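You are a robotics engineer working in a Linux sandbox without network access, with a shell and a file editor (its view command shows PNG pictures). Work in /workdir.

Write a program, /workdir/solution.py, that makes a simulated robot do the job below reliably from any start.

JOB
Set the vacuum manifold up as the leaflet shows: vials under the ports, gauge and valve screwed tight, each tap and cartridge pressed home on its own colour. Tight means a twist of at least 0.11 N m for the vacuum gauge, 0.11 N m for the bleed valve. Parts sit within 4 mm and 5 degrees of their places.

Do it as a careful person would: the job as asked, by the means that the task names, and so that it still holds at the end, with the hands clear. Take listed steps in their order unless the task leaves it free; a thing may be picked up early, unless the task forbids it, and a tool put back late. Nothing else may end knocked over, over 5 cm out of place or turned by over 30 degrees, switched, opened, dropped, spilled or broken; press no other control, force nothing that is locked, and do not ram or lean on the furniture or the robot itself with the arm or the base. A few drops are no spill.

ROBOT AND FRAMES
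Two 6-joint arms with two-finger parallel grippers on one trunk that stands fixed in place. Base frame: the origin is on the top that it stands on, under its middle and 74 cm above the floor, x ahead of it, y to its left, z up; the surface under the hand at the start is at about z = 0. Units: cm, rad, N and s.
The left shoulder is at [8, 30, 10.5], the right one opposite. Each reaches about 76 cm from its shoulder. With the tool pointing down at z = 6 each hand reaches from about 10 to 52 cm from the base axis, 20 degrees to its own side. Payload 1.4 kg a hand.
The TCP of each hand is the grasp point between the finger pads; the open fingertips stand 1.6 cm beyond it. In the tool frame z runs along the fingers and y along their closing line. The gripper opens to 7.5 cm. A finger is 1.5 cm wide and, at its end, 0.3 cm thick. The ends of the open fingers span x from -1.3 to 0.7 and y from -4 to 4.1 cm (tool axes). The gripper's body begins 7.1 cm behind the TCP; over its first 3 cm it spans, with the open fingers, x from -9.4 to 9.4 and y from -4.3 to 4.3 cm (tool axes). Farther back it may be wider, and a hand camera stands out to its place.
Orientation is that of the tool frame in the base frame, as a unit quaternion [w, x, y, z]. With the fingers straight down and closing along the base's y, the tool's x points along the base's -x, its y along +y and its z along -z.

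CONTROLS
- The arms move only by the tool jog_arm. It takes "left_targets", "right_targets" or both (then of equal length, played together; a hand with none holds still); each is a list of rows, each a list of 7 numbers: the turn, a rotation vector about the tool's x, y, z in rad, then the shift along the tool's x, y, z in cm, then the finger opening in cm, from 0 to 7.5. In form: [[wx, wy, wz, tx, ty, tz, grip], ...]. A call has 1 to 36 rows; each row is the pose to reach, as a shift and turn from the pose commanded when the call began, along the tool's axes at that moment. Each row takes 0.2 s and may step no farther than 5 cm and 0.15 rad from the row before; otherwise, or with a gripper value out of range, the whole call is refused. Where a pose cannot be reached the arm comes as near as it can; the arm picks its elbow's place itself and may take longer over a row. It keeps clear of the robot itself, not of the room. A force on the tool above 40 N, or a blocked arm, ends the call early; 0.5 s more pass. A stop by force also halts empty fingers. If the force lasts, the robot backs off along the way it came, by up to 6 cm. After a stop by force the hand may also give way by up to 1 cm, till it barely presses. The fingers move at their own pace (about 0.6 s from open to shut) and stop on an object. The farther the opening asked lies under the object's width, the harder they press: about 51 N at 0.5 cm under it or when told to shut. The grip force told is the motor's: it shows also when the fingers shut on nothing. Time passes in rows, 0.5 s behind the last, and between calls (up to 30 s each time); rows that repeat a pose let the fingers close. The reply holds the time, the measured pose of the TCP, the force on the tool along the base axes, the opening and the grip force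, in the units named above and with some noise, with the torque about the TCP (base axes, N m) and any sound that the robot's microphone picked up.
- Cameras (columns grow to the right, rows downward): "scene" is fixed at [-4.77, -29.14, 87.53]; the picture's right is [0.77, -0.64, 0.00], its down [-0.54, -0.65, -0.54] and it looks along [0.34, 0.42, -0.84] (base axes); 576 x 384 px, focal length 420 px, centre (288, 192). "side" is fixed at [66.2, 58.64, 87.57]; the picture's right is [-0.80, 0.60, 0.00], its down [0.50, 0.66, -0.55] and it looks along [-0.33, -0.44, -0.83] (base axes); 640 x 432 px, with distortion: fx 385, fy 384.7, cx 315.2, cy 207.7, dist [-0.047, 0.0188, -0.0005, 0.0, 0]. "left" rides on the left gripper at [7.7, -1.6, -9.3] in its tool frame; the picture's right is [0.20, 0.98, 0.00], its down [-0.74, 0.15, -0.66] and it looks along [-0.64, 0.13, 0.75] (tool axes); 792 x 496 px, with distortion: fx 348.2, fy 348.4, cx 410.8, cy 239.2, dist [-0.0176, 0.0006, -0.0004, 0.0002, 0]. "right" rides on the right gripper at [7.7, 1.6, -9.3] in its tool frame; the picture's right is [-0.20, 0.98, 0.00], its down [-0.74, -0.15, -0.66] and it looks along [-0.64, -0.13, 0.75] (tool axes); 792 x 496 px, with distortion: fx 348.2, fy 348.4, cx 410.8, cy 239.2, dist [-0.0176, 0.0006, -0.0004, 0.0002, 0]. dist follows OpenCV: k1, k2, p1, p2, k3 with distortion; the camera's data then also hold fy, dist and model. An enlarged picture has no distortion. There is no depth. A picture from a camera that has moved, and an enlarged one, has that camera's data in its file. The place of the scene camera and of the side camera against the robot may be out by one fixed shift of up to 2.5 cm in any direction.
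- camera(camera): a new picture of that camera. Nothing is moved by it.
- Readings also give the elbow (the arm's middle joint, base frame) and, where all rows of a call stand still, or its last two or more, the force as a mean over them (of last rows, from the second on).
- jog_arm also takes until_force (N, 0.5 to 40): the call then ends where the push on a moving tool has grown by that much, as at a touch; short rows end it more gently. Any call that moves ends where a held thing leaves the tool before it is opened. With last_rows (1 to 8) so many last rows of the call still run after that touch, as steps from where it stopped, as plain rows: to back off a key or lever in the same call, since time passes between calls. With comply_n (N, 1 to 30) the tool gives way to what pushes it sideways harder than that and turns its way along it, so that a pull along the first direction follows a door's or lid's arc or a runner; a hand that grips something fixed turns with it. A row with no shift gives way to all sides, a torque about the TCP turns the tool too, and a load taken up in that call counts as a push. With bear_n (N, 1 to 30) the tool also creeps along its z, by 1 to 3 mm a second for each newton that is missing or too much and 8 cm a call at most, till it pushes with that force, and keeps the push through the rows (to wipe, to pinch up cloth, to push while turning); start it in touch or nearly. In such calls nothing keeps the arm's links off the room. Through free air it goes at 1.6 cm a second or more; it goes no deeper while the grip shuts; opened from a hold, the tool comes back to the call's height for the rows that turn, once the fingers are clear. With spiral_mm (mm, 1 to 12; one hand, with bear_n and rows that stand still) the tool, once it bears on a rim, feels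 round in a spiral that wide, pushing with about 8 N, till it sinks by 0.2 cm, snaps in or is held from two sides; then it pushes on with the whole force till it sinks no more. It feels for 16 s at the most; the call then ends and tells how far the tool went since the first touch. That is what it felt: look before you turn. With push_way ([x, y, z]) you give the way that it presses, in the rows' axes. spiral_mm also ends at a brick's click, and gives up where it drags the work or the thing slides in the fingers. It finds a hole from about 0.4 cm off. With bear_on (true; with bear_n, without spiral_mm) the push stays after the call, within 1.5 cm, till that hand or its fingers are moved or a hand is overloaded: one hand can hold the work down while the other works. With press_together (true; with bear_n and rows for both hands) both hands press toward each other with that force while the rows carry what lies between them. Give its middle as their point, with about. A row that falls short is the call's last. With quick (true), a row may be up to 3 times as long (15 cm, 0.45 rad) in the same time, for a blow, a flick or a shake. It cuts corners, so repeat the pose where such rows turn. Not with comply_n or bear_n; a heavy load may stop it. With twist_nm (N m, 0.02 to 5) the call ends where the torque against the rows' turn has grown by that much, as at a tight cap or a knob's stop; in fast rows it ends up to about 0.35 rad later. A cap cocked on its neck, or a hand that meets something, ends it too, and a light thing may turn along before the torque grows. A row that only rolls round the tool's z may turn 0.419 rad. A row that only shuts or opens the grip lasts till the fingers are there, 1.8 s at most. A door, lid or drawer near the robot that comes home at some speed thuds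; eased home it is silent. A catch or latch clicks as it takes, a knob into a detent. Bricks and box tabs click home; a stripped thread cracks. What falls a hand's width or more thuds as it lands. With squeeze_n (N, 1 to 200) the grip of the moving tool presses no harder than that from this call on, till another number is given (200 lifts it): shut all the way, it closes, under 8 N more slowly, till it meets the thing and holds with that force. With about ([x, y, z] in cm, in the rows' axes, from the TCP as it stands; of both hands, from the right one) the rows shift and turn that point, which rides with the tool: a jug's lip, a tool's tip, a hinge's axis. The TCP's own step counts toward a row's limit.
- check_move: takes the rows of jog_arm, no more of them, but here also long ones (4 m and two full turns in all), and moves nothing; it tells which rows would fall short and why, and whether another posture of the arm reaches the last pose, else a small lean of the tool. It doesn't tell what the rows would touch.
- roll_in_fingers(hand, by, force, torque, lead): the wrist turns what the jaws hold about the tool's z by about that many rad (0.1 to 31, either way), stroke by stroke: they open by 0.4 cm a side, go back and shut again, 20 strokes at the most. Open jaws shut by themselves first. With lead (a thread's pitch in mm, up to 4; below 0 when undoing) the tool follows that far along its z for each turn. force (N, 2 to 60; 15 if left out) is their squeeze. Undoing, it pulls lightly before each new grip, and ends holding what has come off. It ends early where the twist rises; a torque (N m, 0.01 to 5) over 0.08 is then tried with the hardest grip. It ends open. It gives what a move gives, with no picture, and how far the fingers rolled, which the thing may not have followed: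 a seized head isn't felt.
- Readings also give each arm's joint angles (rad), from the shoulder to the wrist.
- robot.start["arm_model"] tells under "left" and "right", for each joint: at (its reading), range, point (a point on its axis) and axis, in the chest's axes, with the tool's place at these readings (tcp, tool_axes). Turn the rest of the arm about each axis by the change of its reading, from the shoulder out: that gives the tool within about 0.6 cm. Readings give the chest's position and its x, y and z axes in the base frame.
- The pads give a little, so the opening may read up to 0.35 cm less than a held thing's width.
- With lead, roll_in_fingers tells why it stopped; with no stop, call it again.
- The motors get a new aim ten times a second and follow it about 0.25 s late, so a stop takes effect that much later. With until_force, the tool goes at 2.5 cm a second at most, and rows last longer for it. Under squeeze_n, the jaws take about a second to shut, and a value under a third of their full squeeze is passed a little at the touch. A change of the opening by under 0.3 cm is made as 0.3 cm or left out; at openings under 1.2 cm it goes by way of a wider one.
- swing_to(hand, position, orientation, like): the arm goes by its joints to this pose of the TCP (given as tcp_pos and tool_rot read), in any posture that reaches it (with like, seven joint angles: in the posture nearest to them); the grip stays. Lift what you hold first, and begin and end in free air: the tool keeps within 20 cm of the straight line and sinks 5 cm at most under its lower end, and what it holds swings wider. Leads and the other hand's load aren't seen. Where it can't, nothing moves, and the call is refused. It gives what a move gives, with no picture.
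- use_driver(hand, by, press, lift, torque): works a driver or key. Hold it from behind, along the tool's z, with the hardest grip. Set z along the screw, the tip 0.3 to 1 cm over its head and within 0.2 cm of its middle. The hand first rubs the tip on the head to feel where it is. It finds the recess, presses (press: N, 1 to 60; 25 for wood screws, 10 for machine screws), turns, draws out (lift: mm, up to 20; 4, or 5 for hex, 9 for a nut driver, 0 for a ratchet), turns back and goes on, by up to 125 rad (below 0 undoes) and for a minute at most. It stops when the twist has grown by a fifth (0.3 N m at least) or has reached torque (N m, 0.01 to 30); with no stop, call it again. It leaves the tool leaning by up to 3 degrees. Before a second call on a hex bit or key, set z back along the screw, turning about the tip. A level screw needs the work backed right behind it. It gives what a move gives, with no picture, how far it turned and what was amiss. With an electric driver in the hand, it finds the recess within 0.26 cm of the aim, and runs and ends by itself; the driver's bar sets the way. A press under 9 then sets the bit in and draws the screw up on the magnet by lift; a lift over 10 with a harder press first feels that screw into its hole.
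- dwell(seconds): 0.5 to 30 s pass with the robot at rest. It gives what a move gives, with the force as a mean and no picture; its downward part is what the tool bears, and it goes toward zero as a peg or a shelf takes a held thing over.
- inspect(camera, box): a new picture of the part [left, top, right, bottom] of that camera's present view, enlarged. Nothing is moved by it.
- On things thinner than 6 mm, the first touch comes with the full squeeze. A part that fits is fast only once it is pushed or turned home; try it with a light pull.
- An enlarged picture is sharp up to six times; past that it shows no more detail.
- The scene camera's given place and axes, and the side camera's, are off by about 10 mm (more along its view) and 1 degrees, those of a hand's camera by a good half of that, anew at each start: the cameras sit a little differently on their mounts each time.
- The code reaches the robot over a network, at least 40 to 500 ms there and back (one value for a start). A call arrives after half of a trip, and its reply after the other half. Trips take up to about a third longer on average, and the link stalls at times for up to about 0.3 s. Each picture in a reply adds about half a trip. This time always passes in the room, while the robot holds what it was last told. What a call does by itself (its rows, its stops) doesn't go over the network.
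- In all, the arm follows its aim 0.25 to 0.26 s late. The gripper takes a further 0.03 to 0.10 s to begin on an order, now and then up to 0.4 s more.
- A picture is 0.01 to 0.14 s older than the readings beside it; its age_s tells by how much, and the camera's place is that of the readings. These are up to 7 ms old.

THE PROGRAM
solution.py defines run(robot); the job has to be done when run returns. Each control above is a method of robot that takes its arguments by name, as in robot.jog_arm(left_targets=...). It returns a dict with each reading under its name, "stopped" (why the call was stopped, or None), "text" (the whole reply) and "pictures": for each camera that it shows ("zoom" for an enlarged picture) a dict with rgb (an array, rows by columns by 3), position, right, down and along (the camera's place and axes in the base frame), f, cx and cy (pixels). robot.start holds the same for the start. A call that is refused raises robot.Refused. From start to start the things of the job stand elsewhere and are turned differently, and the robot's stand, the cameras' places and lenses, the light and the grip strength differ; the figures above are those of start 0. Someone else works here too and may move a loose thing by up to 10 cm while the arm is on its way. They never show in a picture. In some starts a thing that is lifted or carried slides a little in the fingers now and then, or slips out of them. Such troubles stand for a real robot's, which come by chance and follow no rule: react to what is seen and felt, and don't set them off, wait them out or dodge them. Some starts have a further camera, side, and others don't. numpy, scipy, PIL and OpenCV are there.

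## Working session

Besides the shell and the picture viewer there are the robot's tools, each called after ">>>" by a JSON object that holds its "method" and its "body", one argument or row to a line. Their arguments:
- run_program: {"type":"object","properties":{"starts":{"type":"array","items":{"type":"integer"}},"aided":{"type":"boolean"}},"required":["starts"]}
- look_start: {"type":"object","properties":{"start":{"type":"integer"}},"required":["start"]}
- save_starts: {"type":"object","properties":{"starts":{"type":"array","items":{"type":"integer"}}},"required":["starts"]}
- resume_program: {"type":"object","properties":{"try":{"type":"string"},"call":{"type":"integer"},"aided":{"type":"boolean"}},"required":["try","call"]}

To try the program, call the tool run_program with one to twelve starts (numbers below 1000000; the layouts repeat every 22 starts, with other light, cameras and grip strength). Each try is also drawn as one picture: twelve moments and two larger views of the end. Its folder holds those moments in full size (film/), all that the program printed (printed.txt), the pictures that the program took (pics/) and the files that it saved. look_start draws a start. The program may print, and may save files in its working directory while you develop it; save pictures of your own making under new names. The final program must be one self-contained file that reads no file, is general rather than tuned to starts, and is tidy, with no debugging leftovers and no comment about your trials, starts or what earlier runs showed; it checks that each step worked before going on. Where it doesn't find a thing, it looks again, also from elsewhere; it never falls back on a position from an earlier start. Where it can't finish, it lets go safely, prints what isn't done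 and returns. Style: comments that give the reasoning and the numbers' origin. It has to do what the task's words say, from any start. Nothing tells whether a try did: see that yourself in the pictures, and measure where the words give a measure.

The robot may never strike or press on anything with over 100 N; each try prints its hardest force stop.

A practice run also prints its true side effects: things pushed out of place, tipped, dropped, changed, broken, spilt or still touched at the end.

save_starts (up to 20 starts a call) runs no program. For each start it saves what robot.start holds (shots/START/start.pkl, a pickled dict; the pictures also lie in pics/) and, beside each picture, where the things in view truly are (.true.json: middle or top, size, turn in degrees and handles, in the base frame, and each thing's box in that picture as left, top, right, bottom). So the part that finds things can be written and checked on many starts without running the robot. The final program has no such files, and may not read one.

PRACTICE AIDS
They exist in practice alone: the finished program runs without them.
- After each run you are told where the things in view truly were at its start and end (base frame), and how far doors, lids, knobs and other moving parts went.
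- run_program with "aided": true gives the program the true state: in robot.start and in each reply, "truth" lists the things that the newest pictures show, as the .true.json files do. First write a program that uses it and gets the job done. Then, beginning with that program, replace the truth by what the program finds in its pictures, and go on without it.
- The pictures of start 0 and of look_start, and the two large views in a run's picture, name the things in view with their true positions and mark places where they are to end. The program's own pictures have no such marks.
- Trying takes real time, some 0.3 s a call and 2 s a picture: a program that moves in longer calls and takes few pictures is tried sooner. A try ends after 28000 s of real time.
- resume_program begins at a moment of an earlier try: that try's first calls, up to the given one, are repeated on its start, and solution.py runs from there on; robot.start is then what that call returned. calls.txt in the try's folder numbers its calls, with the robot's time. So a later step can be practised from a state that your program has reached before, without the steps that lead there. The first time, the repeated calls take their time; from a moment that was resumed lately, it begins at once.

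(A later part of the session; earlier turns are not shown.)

```bash
cd /workdir; cat src/g_plan.py src/c_shapes.py
```

```text
from f_arm import *  #dev


# ======================================================================================
# Ways through the air
# ======================================================================================

AIR, HEADROOM = 1.5, 9.5        # gap kept on the way; height kept, so that a vial that was moved is still cleared
RANDOM = np.random.default_rng(0)


def carried(arm):
    if arm.load is None:
        return None
    return np.c_[apply(inv(arm.load.grip), arm.load.balls[:, :3]), arm.load.balls[:, 3]]


def distances(side, Q):
    """Way (cm) of the hand's outer points from each posture to the next."""
    P = apply(forward(side, Q), [[0, 0, 4], [10, 0, -11], [-9, 0, -8]])
    return norm(np.diff(P, axis=0), axis=2).max(1)


def between(side, a, b, step=1.5):
    rough = a + np.outer(np.linspace(0, 1, 9), b - a)
    return a + np.outer(np.linspace(0, 1, int(8 * distances(side, rough).max() / step) + 2), b - a)


def freedom(world, arm, Q, opening):
    gap, low = world.room(arm, Q, opening, AIR, load=carried(arm))
    return np.stack([gap, np.minimum(low, HEADROOM)], 1)


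def route(world, arm, start, goal, opening):
    """Postures from start to goal that keep clear. Near its ends a way may be as tight as these are.
    Where the straight way is blocked, two random trees grow from the ends till they meet."""
    ends = freedom(world, arm, np.array([start, goal]), opening)
    at_ends = forward(arm.side, np.array([start, goal]))[:, :3, 3]
    size = np.array([1.5, 1.5, 1.2, 0.8, 0.8, 0.6])         # how much each joint moves the hand

    def advance(a, b, margin):
        """The way from a to b, and how many of its postures are clear."""
        Q = between(arm.side, a, b)
        tools = forward(arm.side, Q)
        away = norm(tools[:, None, :3, 3] - at_ends, axis=2)
        need = (ends - [0.05, 0.3] + np.maximum(away - 2, 0)[..., None] * [0.08, 0.25] * margin).min(1)
        clear = (freedom(world, arm, Q, opening) >= np.minimum(need, margin * np.array([AIR, HEADROOM])) - 0.01).all(1)
        again, reach = inverse(arm.side, tools)     # the robot is told poses, so each must give its posture back
        clear &= (np.abs(again - Q).max(1) < 0.01) & (reach > -0.03)
        return Q, np.argmin(np.r_[True, clear[1:], False])

    def linked(a, b, margin):
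        Q, count = advance(a, b, margin)
        return count == len(Q)

    if linked(start, goal, 1):
        return between(arm.side, start, goal)
    trees = [[[start]], [[goal]]]       # each node is kept as the whole way to it
    for n in range(500):
        margin = 1 if n < 120 else 0.5
        near, far = trees[n % 2], trees[1 - n % 2]
        # Most free ways have the arm raised.
        aim = start + RANDOM.uniform() * (goal - start) + RANDOM.normal([0, -0.4, -0.1, -0.1, 0, 0], 0.25 + n / 600)
        way = min(near, key=lambda way: norm((way[-1] - aim) * size)) if n % 3 else near[RANDOM.integers(len(near))]
        Q, count = advance(way[-1], np.clip(aim, Q_LOW + 0.05, Q_HIGH - 0.05), margin)
        if count < 3:
            continue
        near.append(way + [Q[min(count, 14) - 1]])
        back = min(far, key=lambda way: norm((way[-1] - near[-1][-1]) * size))
        if linked(near[-1][-1], back[-1], margin):
            stops = (near[-1] + back[::-1])[::1 - 2 * (n % 2)]
            way = [0]
            while way[-1] < len(stops) - 1:         # skip the stops that are not needed
                way.append(next((k for k in range(len(stops) - 1, way[-1] + 1, -1)
                                 if linked(stops[way[-1]], stops[k], margin)), way[-1] + 1))
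            return np.vstack([between(arm.side, stops[i], stops[j]) for i, j in zip(way, way[1:])])
    raise NoWay(f"no free way for the {arm.side} arm")


def column(world, arm, M, opening, way=EZ):
    """Postures from the tool pose M straight up (or along way), till the hand is in free air or can go no farther."""
    Q, reach = arm.model.solve(shift(np.outer(np.arange(0, 16, 0.7), way)) @ M)
    gap, low = freedom(world, arm, Q, opening).T
    worse = (reach < min(0.03, reach[0] - 0.001)) | (gap < min(gap[0] - 0.15, 0.3))
    done = (gap >= AIR) & (low >= HEADROOM)
    return Q[:min(np.argmax(np.r_[worse, True]), np.argmax(np.r_[done, True]) + 1)]


def paced(side, Q, speed):
    """The rows (0.2 s each) that run through Q at speed cm a row, with a soft start and end."""
    way = np.r_[0, np.cumsum(np.maximum(distances(side, Q), 22 * np.abs(np.diff(Q, axis=0)).max(1)))]
    marks = [0.0]
    while marks[-1] < way[-1]:
        marks.append(marks[-1] + min(speed, 0.7 + 0.6 * marks[-1], 0.5 + 0.35 * (way[-1] - marks[-1])))
    return np.stack([np.interp(marks[1:] or [0], way, q) for q in Q.T], 1)


def travel(world, arm, M, opening=None, way=EZ):
    """Rise, cross over and come down (against way) to the tool pose M. An empty hand sets its opening aloft."""
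    opening = opening if arm.load is None else None
    widest = max(arm.opening, opening or 0)
    up, down = column(world, arm, arm.tool, arm.opening), column(world, arm, M, opening or arm.opening, way)[::-1]
    across = route(world, arm, up[-1], down[0], widest)
    if opening is not None and abs(opening - arm.grip) > 0.25:
        if len(up) > 1:
            arm.follow(paced(arm.side, up, 3))
        up, arm.grip = up[-1:], float(opening)
    arm.follow(paced(arm.side, np.vstack([up, across, down]), 3.6))


def glide(world, arm, M, speed=2.0):
    """Go straight to a tool pose near by if that way is no tighter than its ends, else travel there."""
    Q = arm.line(M, 0.7)
    gap, low = freedom(world, arm, np.vstack([arm.q, Q]), arm.grip).T
    if gap.min() < min(gap[0], gap[-1], 0.6) - 0.1 or low.min() < min(low[0], low[-1]) - 0.3 or len(Q) > 30 \
            or np.abs(np.diff(np.vstack([arm.q, Q]), axis=0)).max() > 0.25:
        return travel(world, arm, M)
    arm.follow(paced(arm.side, np.vstack([arm.q, Q]), speed))


# ======================================================================================
# Grips. A grip is the tool's pose in the thing's frame. Round parts take it from any side.
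# ======================================================================================

# For each kind: the radius where it is held, heights for grips from the side and from the top, the squeeze (N).
# The deeper grips from the top are there because an upright hand reaches only 15 to 17 cm high.
HOLDS = {"tap": (0.56, [2.8, 3.05, 3.25], [2.9, 1.9], 45), "cartridge": (0.8, [2.8, 3.8, 4.8, 5.8], [], 45),
         "vial": (0.8, [4.0, 5.5, 6.8], [6.7, 5.9], 18), "valve": (1.32, [2.35], [2.1, 1.0], 45),
         "gauge": (2.085, [2.4], [2.1, 1.0], 45), "rack": (None, [], [7.2, 5.9], 50), "cover": (None, [], [4.5], 50)}
# Where else a part can be taken to get it out of a corner: waists (radius, height), and its length.
MAKESHIFTS = {"tap": ([(0.18, 0.05)], 3.58), "cartridge": ([(0.2, 0.05), (0.8, 1.7), (0.8, 6.4)], None),
              "vial": ([(0.8, 1.2), (0.8, 2.5)], None), "valve": ([(0.75, 0.75)], 3.17), "gauge": ([(0.75, 0.75)], 3.3)}
PAD_END = np.array([[0.74, 1.15], [0.6, TIP], [-0.3, TIP], [-0.54, 1.07], [-1.35, 0.1]])      # x, z


def leaning_grip(slant, flip, height, pad):
    """The tool leans by slant from the part's axis toward its x. pad: the pads' point (x, z) on that axis."""
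    sin, cos = np.sin(slant), np.cos(slant)
    return frame([-sin, 0, -cos], flip * np.array([-cos, 0, sin]), [0, 0, height]) @ shift(-pad[0], 0, -pad[1])


class Grips:
    """Some grips, each with its pose, the width between the jaws, its cost and how far it leans from the axis."""

    def __init__(self, rows, is_round):
        self.poses, self.widths, self.costs, self.slants = (np.array(v) for v in zip(*rows))
        self.turns = turn(EZ, np.arange(24 if is_round else 1) * PI / 12)


def side_grip(slant, flip, height, past):
    """A grip from the side in which the fingers reach past the part's axis by just so much."""
    inward, pad = np.array([flip * np.cos(slant), np.sin(slant)]), np.array([0.1, 0.9])
    return leaning_grip(slant, flip, height, pad + ((PAD_END @ inward).max() - past - pad @ inward) * inward)


def grips_for(kind):
    radius, sides, tops, _ = HOLDS[kind]
    rows = []
    for flip in (1, -1):
        if radius is None:
            half, y = (2.02, 1.28) if kind == "rack" else (2.48, 1.8)
            rows += [(flat(0, y, k * PI / 2) @ leaning_grip(slant, flip, h, (0, 0.3)),
                      2 * half + 0.25 if k % 2 else 1.1, slant + 1.5 * (k % 2), slant)
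                     for k in range(4) for slant in np.radians([0, 10, 20, 30, 40]) for h in tops]
            continue
        for slant in np.radians([0, 10, 20, 30]):
            # A deep grip that leans meets the axis farther up the pads, at the part's top.
            rows += [(leaning_grip(slant, flip, tops[0], (0.1 - 0.35 * depth, 0.65 - depth)), 2 * radius, 0.2 * depth, slant)
                     for depth in tops[0] - np.array(tops)] if tops else []
        deepest = min(radius - 0.17, 1.0)       # the bench under a lying part stops the fingers
        for slant in np.radians([42, 48, 56, 65, 77, 90, 105, 120, 135]):
            rows += [(side_grip(slant, flip, h, past), 2 * radius, 0.5 / past - 0.3, slant)
                     for past in (deepest, deepest - 0.15 * (1 + (radius > 1))) for h in sides]
        waists, length = MAKESHIFTS[kind]
        rows += [(side_grip(slant, flip, h, deepest), 2 * r, 2, slant) for r, h in waists for slant in np.radians([60, 90, 120])]
        if length:      # from end to end
            rows += [(shift(0, 0, length / 2) @ turn(EX, PI / 2) @ side_grip(PI / 2, flip, 0, deepest), length, 2, PI / 2)]
        if kind in BOSSES:      # for one that stands on its head
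            rows += [(leaning_grip(slant, flip, 2.2, (0.1, 0.75)), 2 * radius, 2, slant) for slant in np.radians([128, 135, 142])]
    return Grips(rows, radius is not None)


GRIPS = {kind: grips_for(kind) for kind in HOLDS}


def present_grip(thing):
    """The grip that a thing is held in, turned about its axis so that it compares with those of GRIPS."""
    M, is_round = thing.grip, thing.kind not in ("rack", "cover")
    M = turn(EZ, np.arctan2(M[0, 1], M[1, 1]) * is_round) @ M
    return Grips([(M, thing.width, 0, angle_between(M[:3, 2], -EZ))], is_round)


class Options:
    """For each grip of a thing at M: the cost of its best side, the tool's pose and the opening for it, and the grip.

    The arm must reach there and lift higher. A hand that takes the thing has the thing in its way too.
    askew: let the open hand stand turned and shifted against a light part, which the jaws square up as they shut.
    """

    def __init__(self, world, arm, thing, M, taking, lift, wanted=True, extra=None, askew=False):
        held = thing.holder is arm and not taking
        grips = present_grip(thing) if held else GRIPS[thing.kind]
        count = len(grips.poses)
        self.cost, self.opening = np.full(count, np.inf), np.zeros(count)
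        self.tool, self.grip = np.zeros((2, count, 4, 4))
        style, side = (k.ravel() for k in np.meshgrid(np.flatnonzero(np.ones(count) * wanted), np.arange(len(grips.turns))))
        level = np.arctan2(M[2, 1], M[2, 0]) if len(grips.turns) > 1 else 0     # a lying part's side that is up
        local = turn(EZ, level) @ grips.turns[side] @ grips.poses[style]
        tools = M @ local
        lean = np.abs(tools[:, 2, 1])       # of the closing line: jaws that lean press a lying part aside
        keep = np.flatnonzero((tools[:, 2, 2] < (-0.6 if askew else 0.05)) & (lean < 0.45))
        draw = np.random.default_rng(0)     # the same tries each time, so that what was planned is found again
        keep = draw.choice(keep, 2500) if askew and len(keep) else keep
        style, local, tools, cost = style[keep], local[keep], tools[keep], 4 * lean[keep]
        if askew:
            yaw, aside = draw.uniform(-0.55, 0.55, (2, len(keep)))
            about = shift(tools[:, :3, 3])
            tools = shift(aside[:, None] * tools[:, :3, 1] * [1, 1, 0]) @ about @ turn(EZ, yaw) @ inv(about) @ tools
            cost += 1 + 3 * np.abs(yaw) + 2 * np.abs(aside)
        keep = inverse(arm.side, tools)[1] > -0.1
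        style, local, tools, cost = style[keep], local[keep], tools[keep], cost[keep]
        if not len(style):
            return
        Q, reach = arm.model.solve(tools, 2)
        reach = np.minimum(reach, arm.model.solve(shift(0, 0, lift) @ tools, 1)[1] + 0.03)
        # A grip that is only planned has to leave some margin, as the real one will be a little off it.
        cost += np.where(reach > (0.03 if held else 0.07), 0.12 / np.clip(reach, 0.04, 0.4), np.inf)
        cost += 0 if extra is None else extra(tools, Q)
        for hand, tried in thing.failed:        # what has gone wrong once is not tried in just the same way
            cost += 2 * (hand == arm.side) * (norm(to_twist(inv(tried) @ tools) * [8, 8, 8, 1, 1, 1], axis=1) < 2.5)
        width, gap, opening = grips.widths[style], np.full(len(style), -1.0), np.zeros(len(style))
        own = thing.shape.placed(M) if taking else []
        for w in np.unique(width):
            k = np.flatnonzero(np.isfinite(cost) & (width == w))
            balls = hand_balls(arm.side, round(w, 1))
            k = k[(apply(tools[k], balls[:, :3])[..., 2] - balls[:, 3]).min(1) > 0.05]
            if taking and len(k):       # the shut jaws must bear on nothing but the part's waist
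                k = k[room_between(thing.shape.solids, apply(local[k], balls[:, :3]), balls[:, 3], 0.1) > -0.1]
            for spare in (0.25, 0.4, 0.6, 0.9, 1.4)[:4 + askew] if taking else (0.45,):
                if not len(k):
                    break
                outer, low = world.room(arm, Q[k], w + 2 * spare, 0.8, [thing, *world.arms.values()])
                balls = hand_balls(arm.side, round(w + 2 * spare, 1))
                inner = room_between(own, apply(tools[k], balls[:, :3]), balls[:, 3], 0.8)
                now = np.minimum(inner, outer)
                better = (now > gap[k]) & (low > 0.06)
                gap[k[better]], opening[k[better]] = now[better], w + 2 * spare
                k = k[(outer > np.maximum(inner, 0.1)) & (low > 0.06)]      # these may gain by a wider opening
        cost += np.where(gap > (-0.05 if held else 0.06), 0.4 / (np.maximum(gap, 0) + 0.04), np.inf)
        for k in np.argsort(-cost):
            n = style[k]
            self.cost[n], self.tool[n], self.opening[n], self.grip[n] = cost[k], tools[k], opening[k], local[k]
from b_vision import *  #dev


# ======================================================================================
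# The things of the kit. Sizes are measured in calibrated hand pictures, to about 0.03 cm.
# Each frame has z = 0 at the thing's foot and z up as it is to stand in the end.
# ======================================================================================

def span(half, middle=0.0):
    return middle - half, middle + half


def turned_edges(eye, profile, looks, step):
    """The outline of a turned part. profile: (radius, z) from foot to top; looks: one for each stretch."""
    rows, profile = [], np.array(profile, float)
    normals = unit(np.diff(profile, axis=0)[:, ::-1] * [1, -1])
    for k, look in enumerate(looks):
        (r0, z0), (r1, z1) = profile[k:k + 2]
        if z1 - z0 > 0.25:
            rows.append(flanks(eye, z0, z1, r0, r1, max(3, round((z1 - z0) / step)), look))
        if k and normals[k - 1, 0] * normals[k, 1] - normals[k - 1, 1] * normals[k, 0] > 0.2:
            # A rim is an outline where one of its two faces is turned to the eye and the other is not.
            rim = circle(0, 0, z0, r0, max(12, round(2 * PI * r0 / step)), look)
            faces = [rim[:, 6:9] * n[0] + EZ * n[1] for n in normals[k - 1:k + 1]]
            a, b = ((f * unit(eye - rim[:, :3])).sum(1) for f in faces)
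            rim[:, 6:9] = unit(faces[0] + faces[1])
            rows.append(rim[a * b < 0])
    return np.vstack(rows)


def turned(profile, looks, marks=(), extra=(), step=0.2, faint=1.0):
    """A round part. marks: (z, radius, look above it) of lines painted round it."""
    solids = [cone(z0, z1, r0, r1) for (r0, z0), (r1, z1) in zip(profile, profile[1:]) if z1 > z0]
    rings = [circle(0, 0, z, r, 24, look) for z, r, look in marks]
    for ring in rings:
        ring[:, 6:9] = -EZ
    return Shape(solids, [*rings, *extra], lambda eye: turned_edges(eye, profile, looks, step), faint)


def box_outline(eye, x, y, z, n, look=ANY):
    """Those edges of a box where a face that is turned to the eye meets one that is not."""
    rows, ends = [], np.array([x, y, z], float)
    for k in range(3):
        i, j = (k + 1) % 3, (k + 2) % 3
        for s, t in ((0, 0), (0, 1), (1, 0), (1, 1)):
            if ((eye[i] > ends[i, s]) == s) != ((eye[j] > ends[j, t]) == t):
                a, out = np.zeros((2, 3)), np.zeros(3)
                a[:, k], a[:, i], a[:, j], out[[i, j]] = ends[k] + [0.08, -0.08], ends[i, s], ends[j, t], [s - .5, t - .5]
                rows.append(line(*a, n, out, look))
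    return np.vstack([NO_EDGES, *rows])


def tap_shape(colour):
    """The lever points along x."""
    body = turned([(0, 0), (0.17, 0), (0.19, 0.78), (0.55, 0.78), (0.6, 0.86), (0.6, 2.42), (0.54, 2.42), (0.54, 3.58),
                   (0, 3.58)], [colour] * 8, step=0.15)
    lever = (0.55, 1.28), span(0.18), (1.07, 2.2)
    return Shape(body.solids + [box(*lever)], [], lambda eye: np.vstack([body.curved(eye), box_outline(eye, *lever, 6)]))


def cartridge_shape(colour):
    profile = [(0, 0), (0.18, 0), (0.21, 0.75), (0.455, 0.75), (0.8, 1.07), (0.8, 3.79), (0.8, 7.22), (1.045, 7.22),
               (1.045, 7.4), (0, 7.4)]
    return turned(profile, [ANY] * 5 + [colour] * 4, [(3.79, 0.8, colour)])


def vial_shape():
    """Glass, with a white band under its mouth."""
    dim = DARK + 0.2 * GLASS
    return turned([(0, 0), (0.6, 0), (0.8, 0.27), (0.8, 5.4), (0.8, 6.63), (0.8, 7.5), (0, 7.5)],
                  [dim, dim, dim, ANY, dim, dim], [(5.4, 0.8, -dim), (6.63, 0.8, dim)], step=0.15, faint=0.6)


def valve_shape():
    return turned([(0, 0), (0.42, 0), (0.42, 0.6), (0.78, 0.6), (0.78, 1.5), (1.32, 1.5), (1.32, 3.17), (0, 3.17)],
                  [BRASS] * 7, extra=[circle(0, 0, 3.17, 0.27, 12, DARK)])


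def gauge_shape():
    profile = [(0, 0), (0.425, 0), (0.425, 0.6), (0.8, 0.6), (0.8, 1.5), (1.6, 1.5), (2.085, 1.67), (2.085, 3.15),
               (1.96, 3.3), (0, 3.3)]
    return turned(profile, [BRASS] * 4 + [DARK] * 5, extra=[circle(0, 0, 3.3, 1.87, 40, LIGHT)], step=0.25)


def handle(x, y, z):
    """The flat grip of the rack or the cover: its solid and its edges."""
    posts = [line([a, b, z[0] + 0.3], [a, b, z[1] - 0.3], 4, unit([a, b - np.mean(y), 0])) for a in x for b in y]
    return box(x, y, z), np.vstack([rectangle(x, y, z[1], 8, 2), *posts])


PORTS = [np.array([3.8 * k, -2.42]) for k in range(-2, 3)]     # in the cover, and the holes under them in the rack
SCREWED_IN = 0.44       # of a thread of 0.6 cm, when it is tight
BOSSES = {"gauge": np.array([-7.2, 3.18]), "valve": np.array([7.2, 3.18])}
COVER_UNDER, COVER_TOP, PORT_TOP, BOSS_TOP = 2.0, 3.2, 4.05, 4.1
RACK_FLOOR, VIAL_SEAT, RACK_TOP = 0.25, 0.43, 4.6


def cover_shape():
    x, y = span(11.22), span(5.72)
    grip, edges = handle(span(2.48), span(0.55, 1.8), (COVER_TOP, 6.15))
    solids = [box(x, y, (COVER_UNDER, COVER_TOP)), grip]
    edges = [edges, rectangle(x, y, COVER_TOP, 26, 13), rectangle(x, y, COVER_UNDER, 16, 8)]
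    for port, colour in zip(PORTS, COLOURS.values()):
        solids.append(cone(COVER_TOP, PORT_TOP, 0.7, x=port[0], y=port[1]))
        edges += [circle(*port, COVER_TOP, 1.36, 28, colour), circle(*port, PORT_TOP, 0.17, 8, DARK),
                  circle(*port, PORT_TOP, 0.71, 12, LIGHT)]
    for boss in BOSSES.values():
        solids.append(cone(COVER_TOP, BOSS_TOP, 1, x=boss[0], y=boss[1]))
        edges += [circle(*boss, BOSS_TOP, 0.99, 20), circle(*boss, COVER_TOP, 0.99, 20, BRASS),
                  circle(*boss, BOSS_TOP, 0.575, 12, DARK)]
    return Shape(solids, edges)


def rack_shape():
    x, y = span(10.36), span(4.87)
    grip, edges = handle(span(2.02), span(0.55, 1.28), (RACK_TOP, 8.77))
    edges = [edges, rectangle(x, y, RACK_TOP, 26, 13), rectangle(x, y, 1.25, 12, 6, LIGHT),
             rectangle(x, y, RACK_FLOOR, 12, 6, LIGHT)] + [circle(*hole, RACK_TOP, 0.82, 20, DARK) for hole in PORTS]
    return Shape([box(x, y, (z - 0.2, z)) for z in (RACK_TOP, 1.25, RACK_FLOOR)] + [grip], edges)


TANK_HALF, TANK_TOP, TANK_WALL, TANK_FLOOR = (11.22, 5.72), 10.0, 0.7, 0.7


def tank_shape(glass=True):
    """The hose barb points along x and the label is on the side toward -y. These two alone tell its ends apart."""
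    a, b = TANK_HALF
    to_barb = frame(EX, EZ, [a, 2.5, 2.9])
    barb = [(0, 0), (0.78, 0), (0.78, 0.5), (0.4, 0.5), (0.4, 2.6), (0, 2.6)]

    def outline(eye):
        # Of the glass only the outline is sure: within it all is a little darker and greener.
        rows, look = [], DARK + 0.3 * GLASS
        for k, (half, other) in enumerate(((a, b), (b, a))):
            for s in (-1, 1):
                out, along = s * np.eye(3)[k], np.eye(3)[1 - k] * (other - 1)
                for z, up in ((TANK_TOP - 0.1, 1), (0.05, -1)):
                    if (eye @ out > half) != ((eye[2] - z) * up > 0):
                        middle = out * (half - 0.05) + z * EZ
                        rows.append(line(middle - along, middle + along, 60 if k else 30, out + up * EZ, look))
        for s, t in ((1, 1), (1, -1), (-1, 1), (-1, -1)):
            sides = flanks(eye, 0.7, TANK_TOP - 0.7, 0.6, 0.6, 24, look, s * (a - 0.6), t * (b - 0.6))
            rows.append(sides[(sides[:, 6] * s > 0) & (sides[:, 7] * t > 0)])
        hose = turned_edges(apply(inv(to_barb), eye), barb, [ANY] * 5, 0.25)
        return np.vstack(rows * glass + [moved_edges(to_barb, hose)])

    label = moved_edges(frame(-EY, EX, [0, -b, 1.97]), rectangle(span(5.52), span(0.72), 0, 24, 5, corner=0.1))
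    walls = [box(span(TANK_WALL / 2, s * (a - TANK_WALL / 2)), span(b), (0, TANK_TOP)) for s in (-1, 1)]
    walls += [box(span(a), span(TANK_WALL / 2, s * (b - TANK_WALL / 2)), (0, TANK_TOP)) for s in (-1, 1)]
    return Shape(walls + [cone(0, 2.6, 0.78).moved(to_barb)], [label], outline, faint=0.35, clear=True)


def leaflet_shape():
    """A card of 42 x 30 cm on a stand. It faces along -x and leans back by 30 degrees."""
    card = turn(EY, 0.52) @ frame(-EX, -EY)
    solids = [box(span(21.2), (0, 30.4), (-0.5, 0)).moved(card), box((6, 20), span(21.2), (0, 9))]
    return Shape(solids, [moved_edges(card, rectangle(span(21.18), (0.2, 30.4), 0, 40, 30, LIGHT))], clear=True)


# The grey holder blocks are screwed to the bench: x, y, half length, height, holes' pitch, radius and number.
HOLDERS = [(0, 0, 11.01, 3.0, 4.2, 0.805, 5), (9, 0, 11.01, 3.0, 4.2, 0.765, 5),
           (-9, 0, 11.01, 1.5, 4.2, 0.165, 5), (6.5, 27.02, 7.01, 1.5, 8.0, 0.5, 2)]
HOLDER_HOLES = np.array([[x, y + pitch * (k - (n - 1) / 2), height, r]
                         for x, y, _, height, pitch, r, n in HOLDERS for k in range(n)])


def holders_shape():
    solids, edges = [], [circle(*hole, 20 if hole[3] > 0.4 else 8, DARK) for hole in HOLDER_HOLES]
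    for x, y, half, height, *_ in HOLDERS:
        solids.append(box(span(2.01, x), span(half, y), (0, height)))
        edges += [rectangle(span(2.01, x), span(half, y), height, 4, 14),
                  rectangle(span(2.01, x), span(half, y), 0, 3, 8, DARK)]
    return Shape(solids, edges)


def walls_shape():
    """The bench stands in a corner of the room. In the holders' frame, as they are screwed to the bench."""
    return Shape([box((-70, 60), (-45, -35.3), (0, 120)), box((34, 50), (-45, 120), (0, 120))])


def unseen_shape():
    """Till all is found, the hands keep off all that may be there: the tank is 10 cm high, the leaflet 26."""
    return Shape([box((12, 90), (-90, 90), (0, 12)), box((53, 90), (-90, 90), (0, 28))])


# The hand, in the tool's frame. Its tips touch the bench 1.27 cm beyond the TCP that is read.
TIP = 1.27


def fingers_shape(opening):
    """The fingers' outline as the hand's own camera sees it when they are open."""
    edges = []
    for s in (-1, 1):
        pad = np.array([[-0.54, 0, 1.07], [-1.31, -0.02, 0.12], [-2.46, 0.04, -1.13], [-3.66, 0.12, -2.53],
                        [-4.86, 0.23, -3.63]])
        back = np.array([[0.74, 0.24, 0.97], [0.74, 0.47, -0.33], [0.74, 0.69, -1.53], [0.74, 1.665, -3.83],
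                         [0.74, 2.42, -5.63]])
        end = np.array([[0.44, 0, TIP], [-0.16, 0, TIP], [0.64, 0.08, TIP], [0.64, 0.2, TIP]])
        pad, back, end = ((P + [0, opening / 2, 0]) * [1, s, 1] for P in (pad, back, end))
        edges += [line(a, b, 7, -s * EY, DARK) for a, b in zip(pad, pad[1:])]
        edges += [line(a, b, 7, s * EY, DARK) for a, b in zip(back, back[1:])]
        edges += [line(*end[:2], 5, -s * EY, DARK), line(*end[2:], 6, EZ, DARK)]
    return Shape([], edges)
```

```bash
cd /workdir; cat src/i_find.py; cat dev/harness.py dev/r2.py dev/sol_job.py; cat solution.py
```

```text
from h_eyes import *  #dev


# ======================================================================================
# Finding things in many calibrated pictures at once. What is really at a point in space
# shows there from every side, and what only lies behind it does not.
# ======================================================================================

PAINTS = [*COLOURS, "brass", "dark", "glass"]
# For each kind of part: the paint that gives it away (None: its colour) and the stretch of its axis that has it.
PAINTED = {"tap": (None, 0.78, 3.58), "cartridge": (None, 3.79, 7.4), "valve": ("brass", 0.6, 3.17),
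           "gauge": ("dark", 1.5, 3.3), "vial": ("glass", 0, 7.5)}


@functools.lru_cache(maxsize=48)
def paints(picture):
    """At half size, from 0 to 255: how surely each pixel shows each of the paints (in two sets of four)."""
    image = cv2.resize(picture.image, None, fx=0.5, fy=0.5, interpolation=cv2.INTER_AREA)
    light, green = image[..., 0], image[..., 3]
    grey = np.clip(3 - 10 * norm(image[..., 1:3], axis=2) / (light + 12), 0, 1)
    plain = cv2.erode(grey, np.ones((3, 3), np.uint8)) * (light > 30)
    # A vial is thin: the median round it is the tint of what lies behind.
    glass = (green - cv2.medianBlur(np.clip(green + 40, 0, 255).astype(np.uint8), 31) + 37) / 9 * plain
    dark = (0.45 - light / np.percentile(light, 70)) / 0.15 * grey
    layers = [colour_share(image, colour) for colour in (*COLOURS.values(), BRASS)] + [dark, glass]
    return [(np.clip(np.stack(layers[k:k + 4], -1), 0, 1) * 255).astype(np.uint8) for k in (0, 4)]


class View:
    """A picture, and how far its camera sees in each direction past the things that are known."""

    def __init__(self, picture, screens):
        self.picture, self.eye = picture, picture.pose[:3, 3]
        u, v = np.meshgrid(*(np.arange(1.5, n, 4) for n in picture.size))
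        free = 150 * free_sight(screens, self.eye + 150 * picture.rays(np.stack([u, v], -1)), self.eye)
        self.depth = cv2.erode(free.reshape(u.shape).astype(np.float32), np.ones((3, 3), np.uint8))

    def look(self, P):
        """The pixels of points (rows x columns x 3), and weights: 0 where hidden, less from afar."""
        uv, far = self.picture.project(P), norm(P - self.eye, axis=-1)
        shown = self.picture.inside(uv) & (sample(self.depth, uv / 4 - 0.375) > far - 0.8)
        ahead = (P - self.eye) @ self.picture.pose[:3, 2] > 4
        return uv, (shown * ahead * np.minimum(self.picture.f / 11 / far, 1) ** 2).astype(np.float32)


def lattice(low, high, step):
    return np.stack(np.meshgrid(*(np.arange(a, b + 1e-6, step) for a, b in zip(low, high)), indexing="ij"), -1)


def fused(views, P, measure):
    """The mean over the views of measure(picture, pixels) at each point. A point that few of them show counts less."""
    total, weights, rows = 0, 0.5, P.reshape(len(P), -1, 3)
    for view in views:
        uv, weight = view.look(rows)
        total, weights = total + measure(view.picture, uv) * weight[..., None], weights + weight[..., None]
    return (total / weights).reshape(P.shape[:-1] + (-1,))


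def paint_at(picture, uv):
    return np.concatenate([sample(four, uv / 2 - 0.25) for four in paints(picture)], -1) / np.float32(255)


def best_views(views, point, count):
    """Those that show a point best, from sides as different as may be."""
    worth = np.array([view.look(point + lattice([-1, -1, 0], [1, 1, 0], 1)[:, :, 0])[1].mean() for view in views])
    sides, chosen = unit([view.eye - point for view in views]), []
    while len(chosen) < count and worth.max() > 0.03:
        k = worth.argmax()
        chosen.append(views[k])
        worth = worth * np.clip(angle_between(sides, sides[k]) / 0.5, 0.4, 1) * (np.arange(len(views)) != k)
    return chosen


def peaks(field, least, apart):
    """Indices of a field's local maxima over least, the highest first."""
    found = np.argwhere((field == ndimage.maximum_filter(field, 2 * apart + 1)) & (field > least))
    return found[np.argsort(-field[tuple(found.T)])]


# -------------------------------------------------------------------------- big things

def edge_directions(picture, uv):
    """An edge's direction as the cosine and sine of twice its angle, so that both its signs add up."""
    grey = np.log(picture.at(uv)[..., 0] + 10)
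    twice = (cv2.Sobel(grey, -1, 0, 1) + 1j * cv2.Sobel(grey, -1, 1, 0)) ** 2
    twice /= np.abs(twice) + 0.1 ** 2
    return np.stack([twice.real, twice.imag], -1)


def matches(field, corner, step, points, weights, count, yaws=np.radians(np.arange(0, 360, 3))):
    """The level poses at which a pattern of points lies best on a map. weights(yaw): theirs, for each of its layers."""
    size, merit = int(norm(points, axis=1).max() / step) + 3, []
    for yaw in yaws:
        kernel = np.zeros((2 * size + 1, 2 * size + 1, field.shape[2]), np.float32)
        np.add.at(kernel, tuple(np.round(points @ rot(yaw * EZ)[:2, :2].T / step + size).astype(int).T), weights(yaw))
        merit.append(sum(cv2.filter2D(field[..., k], -1, kernel[..., k], borderType=cv2.BORDER_CONSTANT)
                         for k in range(field.shape[2])))
    return [flat(*corner[:2] + step * k[1:], yaws[k[0]]) for k in peaks(np.array(merit), 0, 4)[:count]]


def level_guesses(views, low, high, edges, step, **options):
    """Where a thing may stand that has these edges, which all lie at one height."""
    P = lattice([*low[:2], edges[0, 2]], [*high[:2], edges[0, 2]], step)[:, :, 0]
    angles = np.arctan2(edges[:, 7], edges[:, 6])
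    field = cv2.GaussianBlur(fused(views, P, edge_directions).astype(np.float32), (0, 0), 0.6)
    return matches(field, P[0, 0], step, edges[:, :2],
                   lambda yaw: np.c_[np.cos(2 * (angles + yaw)), np.sin(2 * (angles + yaw))], 3, **options)


def plate_guesses(thing, views, low, high, foot):
    """The rack or the cover, by the edges of its top plate. foot: the height that it stands at."""
    edges = thing.shape.edges
    edges = moved_edges(shift(0, 0, foot), edges[edges[:, 2] == (RACK_TOP if thing.kind == "rack" else COVER_TOP)])
    return [shift(0, 0, foot) @ M for M in level_guesses(views, low, high, edges, 0.35)]


def tank_guesses(views, low, high):
    """Its walls are greener than the air round them."""
    P = lattice([*low[:2], 2.5], [*high[:2], 8], 0.5)[:, :, ::3]
    field = fused(views, P, lambda picture, uv: np.clip(picture.at(uv)[..., 3:], -10, 25)).mean(2).astype(np.float32)
    rings = [rectangle(*(span(half + out) for half in TANK_HALF), 0, 44, 22)[:, :2] for out in (-0.4, 1.2)]
    signs = np.repeat([[1], [-1]], len(rings[0]), 0)
    found = matches(field, P[0, 0, 0], 0.5, np.vstack(rings), lambda yaw: signs, 2, np.radians(np.arange(0, 180, 3)))
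    return [M @ turn(EZ, yaw) for M in found for yaw in (0, PI)]


def fit_big(thing, guesses, views, world):
    """The best fit of a thing that stands level, from several guesses."""
    results, screens = [], lambda picture: world.screens(picture, [thing])
    for M in guesses:
        pictures = [v.picture for v in best_views(views, M[:3, 3] + 4 * EZ, 10)]
        result = fit(thing.shape, M, pictures, spread([0.05, 0.05, 3], [1, 1, 0.02]),
                     narrowing(2 if thing.kind == "leaflet" else 1, 0.15), screens)
        if thing.kind == "tank":
            result.score = (result.score + fit(tank_shape(False), result.pose, pictures, spread(0.01, 0.01), [0.15], screens).score) / 2
        result.score -= 20 / max(result.seen, 20)
        results.append(result)
    return max(results, key=lambda r: r.score, default=Fit(None, None, 0, 0))


# ------------------------------------------------------------------------------- parts

class Kind:
    """paint: what gives it away (None: its colour), from low to high along its axis.
    rests: for each way to rest on the bench, the slope of its axis and the height of the paint's middle."""

    def __init__(self, paint, low, high, *rests):
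        self.paint, self.low, self.high, self.rests = paint, low, high, np.array(rests)
        self.middle = (low + high) / 2


KINDS = {"tap": Kind(None, 0.78, 3.58, (0, 0.59)), "cartridge": Kind(None, 3.79, 7.4, (0.04, 0.98)),
         "valve": Kind("brass", 0.6, 3.17, (0, 1.3), (-PI / 2, 1.285), (PI / 2, 1.885)),
         "gauge": Kind("dark", 1.5, 3.3, (0, 2.085), (PI / 2, 2.4), (-PI / 2, 0.9)),
         "vial": Kind("glass", 0, 7.5, (PI / 2, 3.75), (0, 0.8))}


def middle_of(thing, M=None):
    return apply(thing.pose if M is None else M, EZ * (KINDS[thing.kind].middle if thing.kind in KINDS else 4))


def probes(thing):
    """Points in a part's paint and points just outside, round the paint's middle, with their weights."""
    kind = KINDS[thing.kind]
    solids = [s for s in thing.shape.solids if s.is_round and kind.low < s.centre[2] < kind.high]
    P = lattice([-3, -3, kind.low - 1], [3, 3, kind.high + 1], 0.25).reshape(-1, 3)
    gap = np.min([s.gap(P) for s in solids], 0)
    P = [RANDOM.choice(P[keep], n) for keep, n in ((gap < -0.15, 30), ((gap > 0.4) & (gap < 0.7), 60))]
    return np.vstack(P) - EZ * kind.middle, np.r_[np.full(30, 1 / 30), np.full(60, -1 / 60)]


def best_lay(thing, cloud, corner, seed, rest=None):
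    """The pose of a part's middle that lays its paint best over a cloud of that paint (cells of 0.3 cm), and how well.
    Random tries are drawn ever closer round the best ones."""
    points, weights = probes(thing)
    kind, n = KINDS[thing.kind], 900 if rest is None else 300
    free = np.array([1, 1, rest is None, 1, rest is None])       # x, y, z, heading, slope
    tries = np.c_[seed + RANDOM.normal(0, 0.2 * (kind.high - kind.low), (n, 3)), RANDOM.uniform(-PI, PI, (n, 2)) * [1, 0.5]]
    if rest is not None:
        tries[:, [4, 2]] = rest
    for size in (0.3, 0.15, 0.08, 0):
        M = shift(tries[:, :3]) @ turn(EZ, tries[:, 3]) @ turn(EY, PI / 2 - tries[:, 4])
        merit = ndimage.map_coordinates(cloud, ((apply(M, points) - corner) / 0.3).T, order=1).T @ weights
        best = tries[np.argsort(-merit)[:15]]
        tries = np.r_[best, RANDOM.choice(best, n // 2) + size * free * RANDOM.normal(size=(n // 2, 5))]
    return M[merit.argmax()], merit.max()


def fit_part(thing, M, pictures, screens, prior, reaches):
    """As fit, but the prior is on the part's middle, along the base axes."""
    A = adjoint(inv(M) @ shift(middle_of(thing, M)))
    return fit(thing.shape, M, pictures, A @ prior @ A.T, reaches, screens)


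def fit_lever(thing, M, pictures, screens, reach):
    """Seek a tap's lever all round."""
    return max((fit(thing.shape, M @ turn(EZ, k * PI / 4), pictures, spread([1, 1, 20], 0.03), (2 * reach, reach), screens)
                for k in range(8)), key=lambda r: r.score)


def fit_seed(thing, views, seed, world):
    """The best fit of a part near a point, or None. It most likely rests on the bench, but it may lean on something."""
    kind, near = KINDS[thing.kind], best_views(views, seed, 10)
    if len(near) < 2:
        return None
    reach = min(kind.high - kind.low + 1.5, 6)
    cells = lattice(np.maximum(seed - reach, [-99, -99, 0.1]), seed + reach, 0.3)
    cloud = fused(near, cells, paint_at)[..., PAINTS.index(thing.colour or kind.paint)]
    pictures, few = [v.picture for v in near[:6]], cells[::3, ::3, ::3].reshape(-1, 3)
    screens = {p: [s for s in world.screens(p) if hidden([s], few, p.pose[:3, 3], -0.5).any()] for p in pictures}.get
    best = None
    for rest in [*kind.rests, None]:
        if best is not None and best.score > 0.75:
            break
        M, merit = best_lay(thing, cloud, cells[0, 0, 0], seed, rest)
        if merit < 0.12 and thing.kind != "gauge":
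            continue
        guesses = [M, M @ turn(EX, PI)]
        if rest is not None:
            # The knob and the dial are about as high as wide, so their clouds tell little about their axes.
            ways = 1 if abs(rest[0]) > 1 else 8 if thing.kind in BOSSES else 2
            if thing.kind == "gauge" and ways == 1:
                M[:2, 3] = seed[:2]
            guesses = shift(M[:3, 3]) @ turn(EZ, np.arange(ways) * 2 * PI / ways) @ pose(M[:3, :3])
        prior = spread(12, 0.4) if rest is None else spread([2, 2, 15], [0.4, 0.4, 0.15])
        result = max((fit_part(thing, G @ shift(0, 0, -kind.middle), pictures, screens, prior, narrowing(0.6, 0.14))
                      for G in guesses), key=lambda r: r.score)
        if thing.kind == "tap" and result.score > 0.3:
            result = fit_lever(thing, result.pose, pictures, screens, 0.14)
        result.score -= 10 / max(result.seen, 10)
        if rest is None:        # it cannot float
            balls = apply(result.pose, thing.balls[:, :3])
            leans = room_between(world.solids(), balls[None], thing.balls[:, 3], 1)[0] < 0.4
            result.score -= 0.08 if leans else 0.3
        if best is None or result.score > best.score:
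            best = result
    return best


SURE = 0.56      # a true fit finds 50 to 80 % of the edges, and one of a wrong part seldom over 45 %


def find_parts(world, views, parts, low, high):
    """Give a pose to each of these parts that the views show within a box. Returns the places that need a closer look."""
    P = lattice(low, high, 0.7)
    clouds = fused(views, P, paint_at)
    known = [t for t in world.things.values() if t.holder is None and t.kind != "unseen"]

    def is_free(point, room):
        # The leaflet and the cover have the parts' colours printed on them.
        return all(s.gap(point) > (max(room, 1.2) if t.kind in ("leaflet", "cover") and 2 < point[2] < 11 else room)
                   for t in known for s in t.solids) and all(s.gap(point) > room for s in world.fixed)

    candidates, hints = [], {}
    for kind, paint in sorted({(t.kind, t.colour or KINDS[t.kind].paint) for t in parts}):
        alike = [t for t in parts if t.kind == kind and t.colour in (None, paint)]
        blur = {"vial": [0.6, 0.6, 2], "gauge": 1.5}.get(kind, 0.6)
        field = ndimage.gaussian_filter(clouds[..., PAINTS.index(paint)], blur)
        seeds = [P[tuple(k)] for k in peaks(field, 0.14, 2 + (kind == "vial"))]
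        if kind == "gauge":     # from above, little of it is dark: its dial's rim shows it better
            dials = level_guesses(views, low, high, circle(0, 0, 3.3, 1.87, 40), 0.25, yaws=[0])
            seeds = [M[:3, 3] + 2.4 * EZ for M in dials] + seeds
        seeds = [seed for seed in seeds if is_free(seed, 0.8 if kind == "gauge" else 0)
                 or kind == "vial" and is_free(seed * [1, 1, 0] + 5 * EZ, 0.5)]
        good, hints[alike[0]] = [], seeds[:1 + len(alike)]
        for seed in seeds[:(6 if kind == "gauge" else 3) + 2 * len(alike)]:
            if len(good) < len(alike) and all(norm((seed - done)[:2]) > 1.5 for done in good):
                result = fit_seed(alike[0], views, seed, world)
                if result is not None and is_free(middle_of(alike[0], result.pose), 0.3):
                    candidates.append((result, alike))
                    middle = middle_of(alike[0], result.pose)
                    good += [middle] * bool(result.score > 0.62 and all(norm(middle - done) > 1 for done in good))
    for result, alike in sorted(candidates, key=lambda c: -c[0].score):
        free = [t for t in alike if t.pose is None]
        if free and result.score > 0.38 and is_free(middle_of(free[0], result.pose), 0.3):
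            free[0].pose, free[0].score = result.pose, result.score
            known.append(free[0])
    return ([middle_of(t) for t in parts if t.pose is not None and t.score < SURE] +
            [seed for t, seeds in hints.items() for seed in seeds if is_free(seed, 0.5)
             and any(u.pose is None and (u.kind, u.colour) == (t.kind, t.colour) for u in parts)])
import sys,os,time,pickle,glob,traceback
sys.path[:0]=['/workdir/src','/workdir/dev']
import numpy as np,cv2
np.set_printoptions(precision=2,suppress=True,linewidth=190)
import b_vision
_log=[None]; STATE=dict(clock=0,calls=0,pics=0)
def log(*a):
    if _log[0] is None: _log[0]=open('log.txt','a',buffering=1) if 'runs' in os.getcwd() else sys.stdout
    print(f"[{STATE['calls']} t{STATE['clock']:.0f} c{time.process_time():.0f} p{STATE['pics']}]",*a,file=_log[0])
class Tap:
    def __init__(s,r): s.r=r; s.start=r.start; s.Refused=r.Refused; s.rec=[]
    def __getattr__(s,n):
        def call(**k):
            STATE['calls']+=1; o=getattr(s.r,n)(**k); STATE['clock']=o.get('clock',STATE['clock'])
            if o.get('text') and any(w in o['text'] for w in('leant','sound','heard','click','thud','crack','short by')): log('SAID',said(None,o))
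            for p in o.get('pictures',{}).values(): STATE['pics']+=1; p['id']=(os.getcwd(),STATE['pics'])
            if 'runs' in os.getcwd():
                with open('rec.pkl','ab') as f: pickle.dump((STATE['calls'],n,k,{a:b for a,b in o.items() if a not in('pictures','truth')},STATE.get('tag'),{x:a.aim for x,a in STATE.get('arms',{}).items()}),f)
            if o.get('stopped'): log('STOPPED',n,o['stopped'])
            if 'truth' in o: STATE['truth']=o['truth']
            return o
        return call
_init=b_vision.Picture.__init__
def init(s,data,*a): _init(s,data,*a); s.id=data.get('id')
b_vision.Picture.__init__=init
def getstate(s):
    d=dict(s.__dict__)
    if d.get('id'): d.pop('rgb',None)
    for k in('evidence','depth'): d.pop(k,None)
    return d
def getattr_(s,n):
    if n=='rgb':
        f=sorted((x for x in glob.glob(f'{s.id[0]}/pics/*.png') if not x.split('/')[-1].startswith('000')),key=lambda x:int(x.split('/')[-1].split('_')[0])); s.rgb=cv2.imread(f[s.id[1]-1])[...,::-1].copy(); return s.rgb
    raise AttributeError(n)
b_vision.Picture.__getstate__=getstate; b_vision.Picture.__getattr__=getattr_
class P(pickle.Pickler):
    def persistent_id(s,o):
        if isinstance(o,Tap): return 'robot'
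        if isinstance(o,b_vision.Shape): return 'shape'
def save(job,name):
    with open(name+'.pkl','wb') as f: P(f).dump(job)
def restore(path,robot=None,shape=None):
    class U(pickle.Unpickler):
        def persistent_load(s,i): return robot if i=='robot' else None
    job=U(open(path,'rb')).load()
    import c_shapes as C
    for t in job.world.things.values():
        f=getattr(C,t.kind+'_shape',None)
        if f: t.shape=f(C.COLOURS[t.colour]) if t.colour else f(); t.pose=t.pose; t.__dict__.pop('balls',None)
    return job

def trace(tag,picture,*items):
    if 'runs' in os.getcwd():
        with open('trace.pkl','ab') as f: pickle.dump((STATE['calls'],tag,picture.__getstate__()|dict(robot=None),[(t.name,M) for t,M in items]),f)
def truth(name):
    for t in STATE.get('truth',()):
        if all(w in t.get('name','') for w in name.split() if not w.isdigit()): yield {k:v for k,v in t.items() if k not in('box','size','handles')}
def tw(v): return np.r_[np.degrees(v[:3]).round(1),v[3:].round(2)]
def said(arm,reply=None):
    import re
    return re.sub(r'\b(left|right)_[a-z_ ]+: *(\[[^\]]*\]|[-\d.]+)|chest \w+: *\[.*\]|clock: [\d.]+|\s+',' ',re.sub(r'\w+ joints allow a turn.*?\]','',(reply or arm.reply).get('text',''))).replace('  ','').strip()

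def records(run):
    with open(f'/workdir/runs/{run}/rec.pkl','rb') as f:
        while True:
            try: yield pickle.load(f)
            except EOFError: return

def revive(path,robot):
    import m_job as J
    S=restore(path,robot); old=S.arms
    S.world.arms=S.arms={side:J.Arm(robot,a.model) for side,a in old.items()}
    for side,a in S.arms.items():
        o=old[side]; a.grip,a.load,a.way,a.q=o.grip,o.load,o.way,a.read-J.PLAY*o.way
        if hasattr(o,'lag'): a.lag,a.lag_doubt,a.aim,a.adrift=o.lag,o.lag_doubt,o.aim,o.adrift
        else: a.aim,a.adrift=o.aim,o.adrift
        if a.load is not None: a.load.holder=a
        a.parked=getattr(o,'parked',a.parked)
    for t in S.world.things.values(): t.misses=getattr(t,'misses',0)
    STATE['pics']=len(robot.start.get('pictures',{})); S.make_places(); STATE['calls']=int(path.split('/s')[-1][:-4])
    return S
# offline smoke test of the job: stored survey + a fake robot; pictures tell nothing
from fake import *
from sv import *
from m_job import *
import m_job
m_job.save=lambda *a:0
class F2(Fake):
    def inspect(s,camera,box):
        r=s.camera(camera); return dict(pictures=dict(zoom=r['pictures'][camera]))
    def jog_arm(s,**k):
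        r=Fake.jog_arm(s,**k); side='left' if 'left_targets' in k else 'right'
        if r[side+'_opening']==0: r[side+'_opening']=s.now[side+'_opening']=s.job.now.width
        return r
    def roll_in_fingers(s,**k): return dict(s.now)
def make(n,old=None):
    old=old or restore(f'/tmp/found{n}.pkl'); F=F2(n); S=Job(Tap(F)); F.job=S; S.survey=S.eyes.survey=old.survey; S.calibrating=False
    for s,a in S.arms.items(): a.model=old.survey.arms[s]; a.anchor(old.arms[s].q)
    for k,t in old.world.things.items(): S.world.things[k].pose=t.pose
    S.unseen.pose=None; S.walls.pose=S.holders.pose
    S.sought=lambda thing,M,*a:Fit(M,np.eye(6)*1e4,100,.9)
    S.arms["right"].parked[0] = np.interp(S.walls.pose[1, 3], [-35, -27, -10], [-1, -0.6, 0])
    grasp=S.grasp
    def t2(arm,thing,*c): S.now=thing; return grasp(arm,thing,*c)
    S.grasp=t2
    def s2(p):
        angle,arm,grip=S.best_stroke(p); log('   strokes',arm.side,round(angle,2),np.degrees(angle_between(grip[:3,2],-EZ)).round())
        tools=shift(p.pose[:3,3])@turn(EZ,[0,-angle/2,-angle])@grip; S.reach(arm,shift(0,0,2.5)@tools[0],6); S.watch(arm,p,tools); p.pose=S.places[p].pose
    S.screw=s2
    for a in S.arms.values():
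        a.push=lambda *a:0
        def bear(*x,a=a): a.move(shift(0,0,-S.from_seat(a)[2])@a.tool); a.pressed=a.reply
        a.bear=bear
    S.seek_manifold=lambda:0
    def seek(p): raise Trouble('not found')
    S.seek=seek
    return S
if __name__=='__main__':
    for n in map(int,sys.argv[1:]): make(n).build()
import sys; sys.path[:0]=['/workdir/dev']
from harness import *
from m_job import *
def run(robot):
    S=Job(Tap(robot))
    try:
        S.look_round()
        log('missing',[t.name for t in S.world.things.values() if t.pose is None])
        save(S,'survey')
        S.build()
    except Exception: log(traceback.format_exc())
import sys; sys.path[:0]=['/workdir/dev']
from harness import *
from m_job import *
def run(robot):
    S=revive('/workdir/runs/010_start4/s502.pkl',Tap(robot))
    def normal(part,n=5):
        trouble=None
        for _ in range(n):
            if part in S.built: return
            try:
                if trouble: S.recover(trouble)
                trouble=None; S.advance([part])
            except (Trouble,robot.Refused) as e: log('TROUBLE',e); trouble=e
    def spiral(part,off,force):
        S.advance([part]); arm=part.holder; place=S.places[part]
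        tool=S.putting(arm,part).tool[0]
        tool,hover=S.line_up(arm,tool); tool=S.aim_for(arm,tool); foot=inv(part.grip)[:3,3]
        aim=shift(off,0,0)@tool
        arm.settle(hover@aim,foot,.08,4,.15)
        arm.move(shift(0,0,place.depth+.1)@aim,.35,False)
        S.measure(arm,part,.5)
        arm.bear(force,4,spiral_mm=5)
        log('SPIRAL',S.from_seat(arm),arm.pressed[arm.side+'_wrist_force'],said(arm,arm.pressed))
        sight=S.measure(arm,part)
        if sight.height<place.inside:
            if sight.height>HOME: S.press(arm)
            else: S.let_go(arm)
            S.accept(arm,part)
        else:
            S.fit_in(arm,tool)
    def safe(f,*a):
        try: f(*a)
        except Exception:
            log(traceback.format_exc())
            try:
                for arm in S.arms.values():
                    if arm.load is not None: S.let_go(arm)
            except Exception: log(traceback.format_exc())
    def strip(part):
        angle,arm,grip=S.best_stroke(part); axis=np.r_[S.places[part].pose[:2,3],part.pose[2,3]]; tool=shift(axis)@grip; opening=part.width+1.8
        S.reach(arm,shift(0,0,2.5)@tool,opening); S.measure(arm,part); axis=np.r_[S.places[part].pose[:2,3],part.pose[2,3]]; tool=shift(axis)@grip
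        arm.move(tool,.45)
        for squeeze in (0,30,45,60):
            angles=np.linspace(0,-min(angle,1.0),10)
            arm.settle(tool,PAD,.15,3)
            if squeeze: arm.set_grip(0,squeeze)
            T=[]
            for piece in np.array_split(S.arc(arm,tool,axis,angles,opening)[0],3):
                arm.follow(piece,False); T.append(arm.torque[2])
            log('STRIP',squeeze,np.array(T),arm.force,said(arm))
            arm.push(0,PAD,2); arm.set_grip(opening); S.measure(arm,part)
            arm.follow(S.arc(arm,tool,axis,angles[::-1],opening)[0])
    safe(normal,S.fittings[1])
    safe(normal,S.taps[2]); safe(normal,S.cartridges[2])
    safe(spiral,S.taps[3],.33,16); safe(spiral,S.cartridges[3],-.33,16)
    if S.fittings[1] in S.built: safe(strip,S.fittings[1])
```

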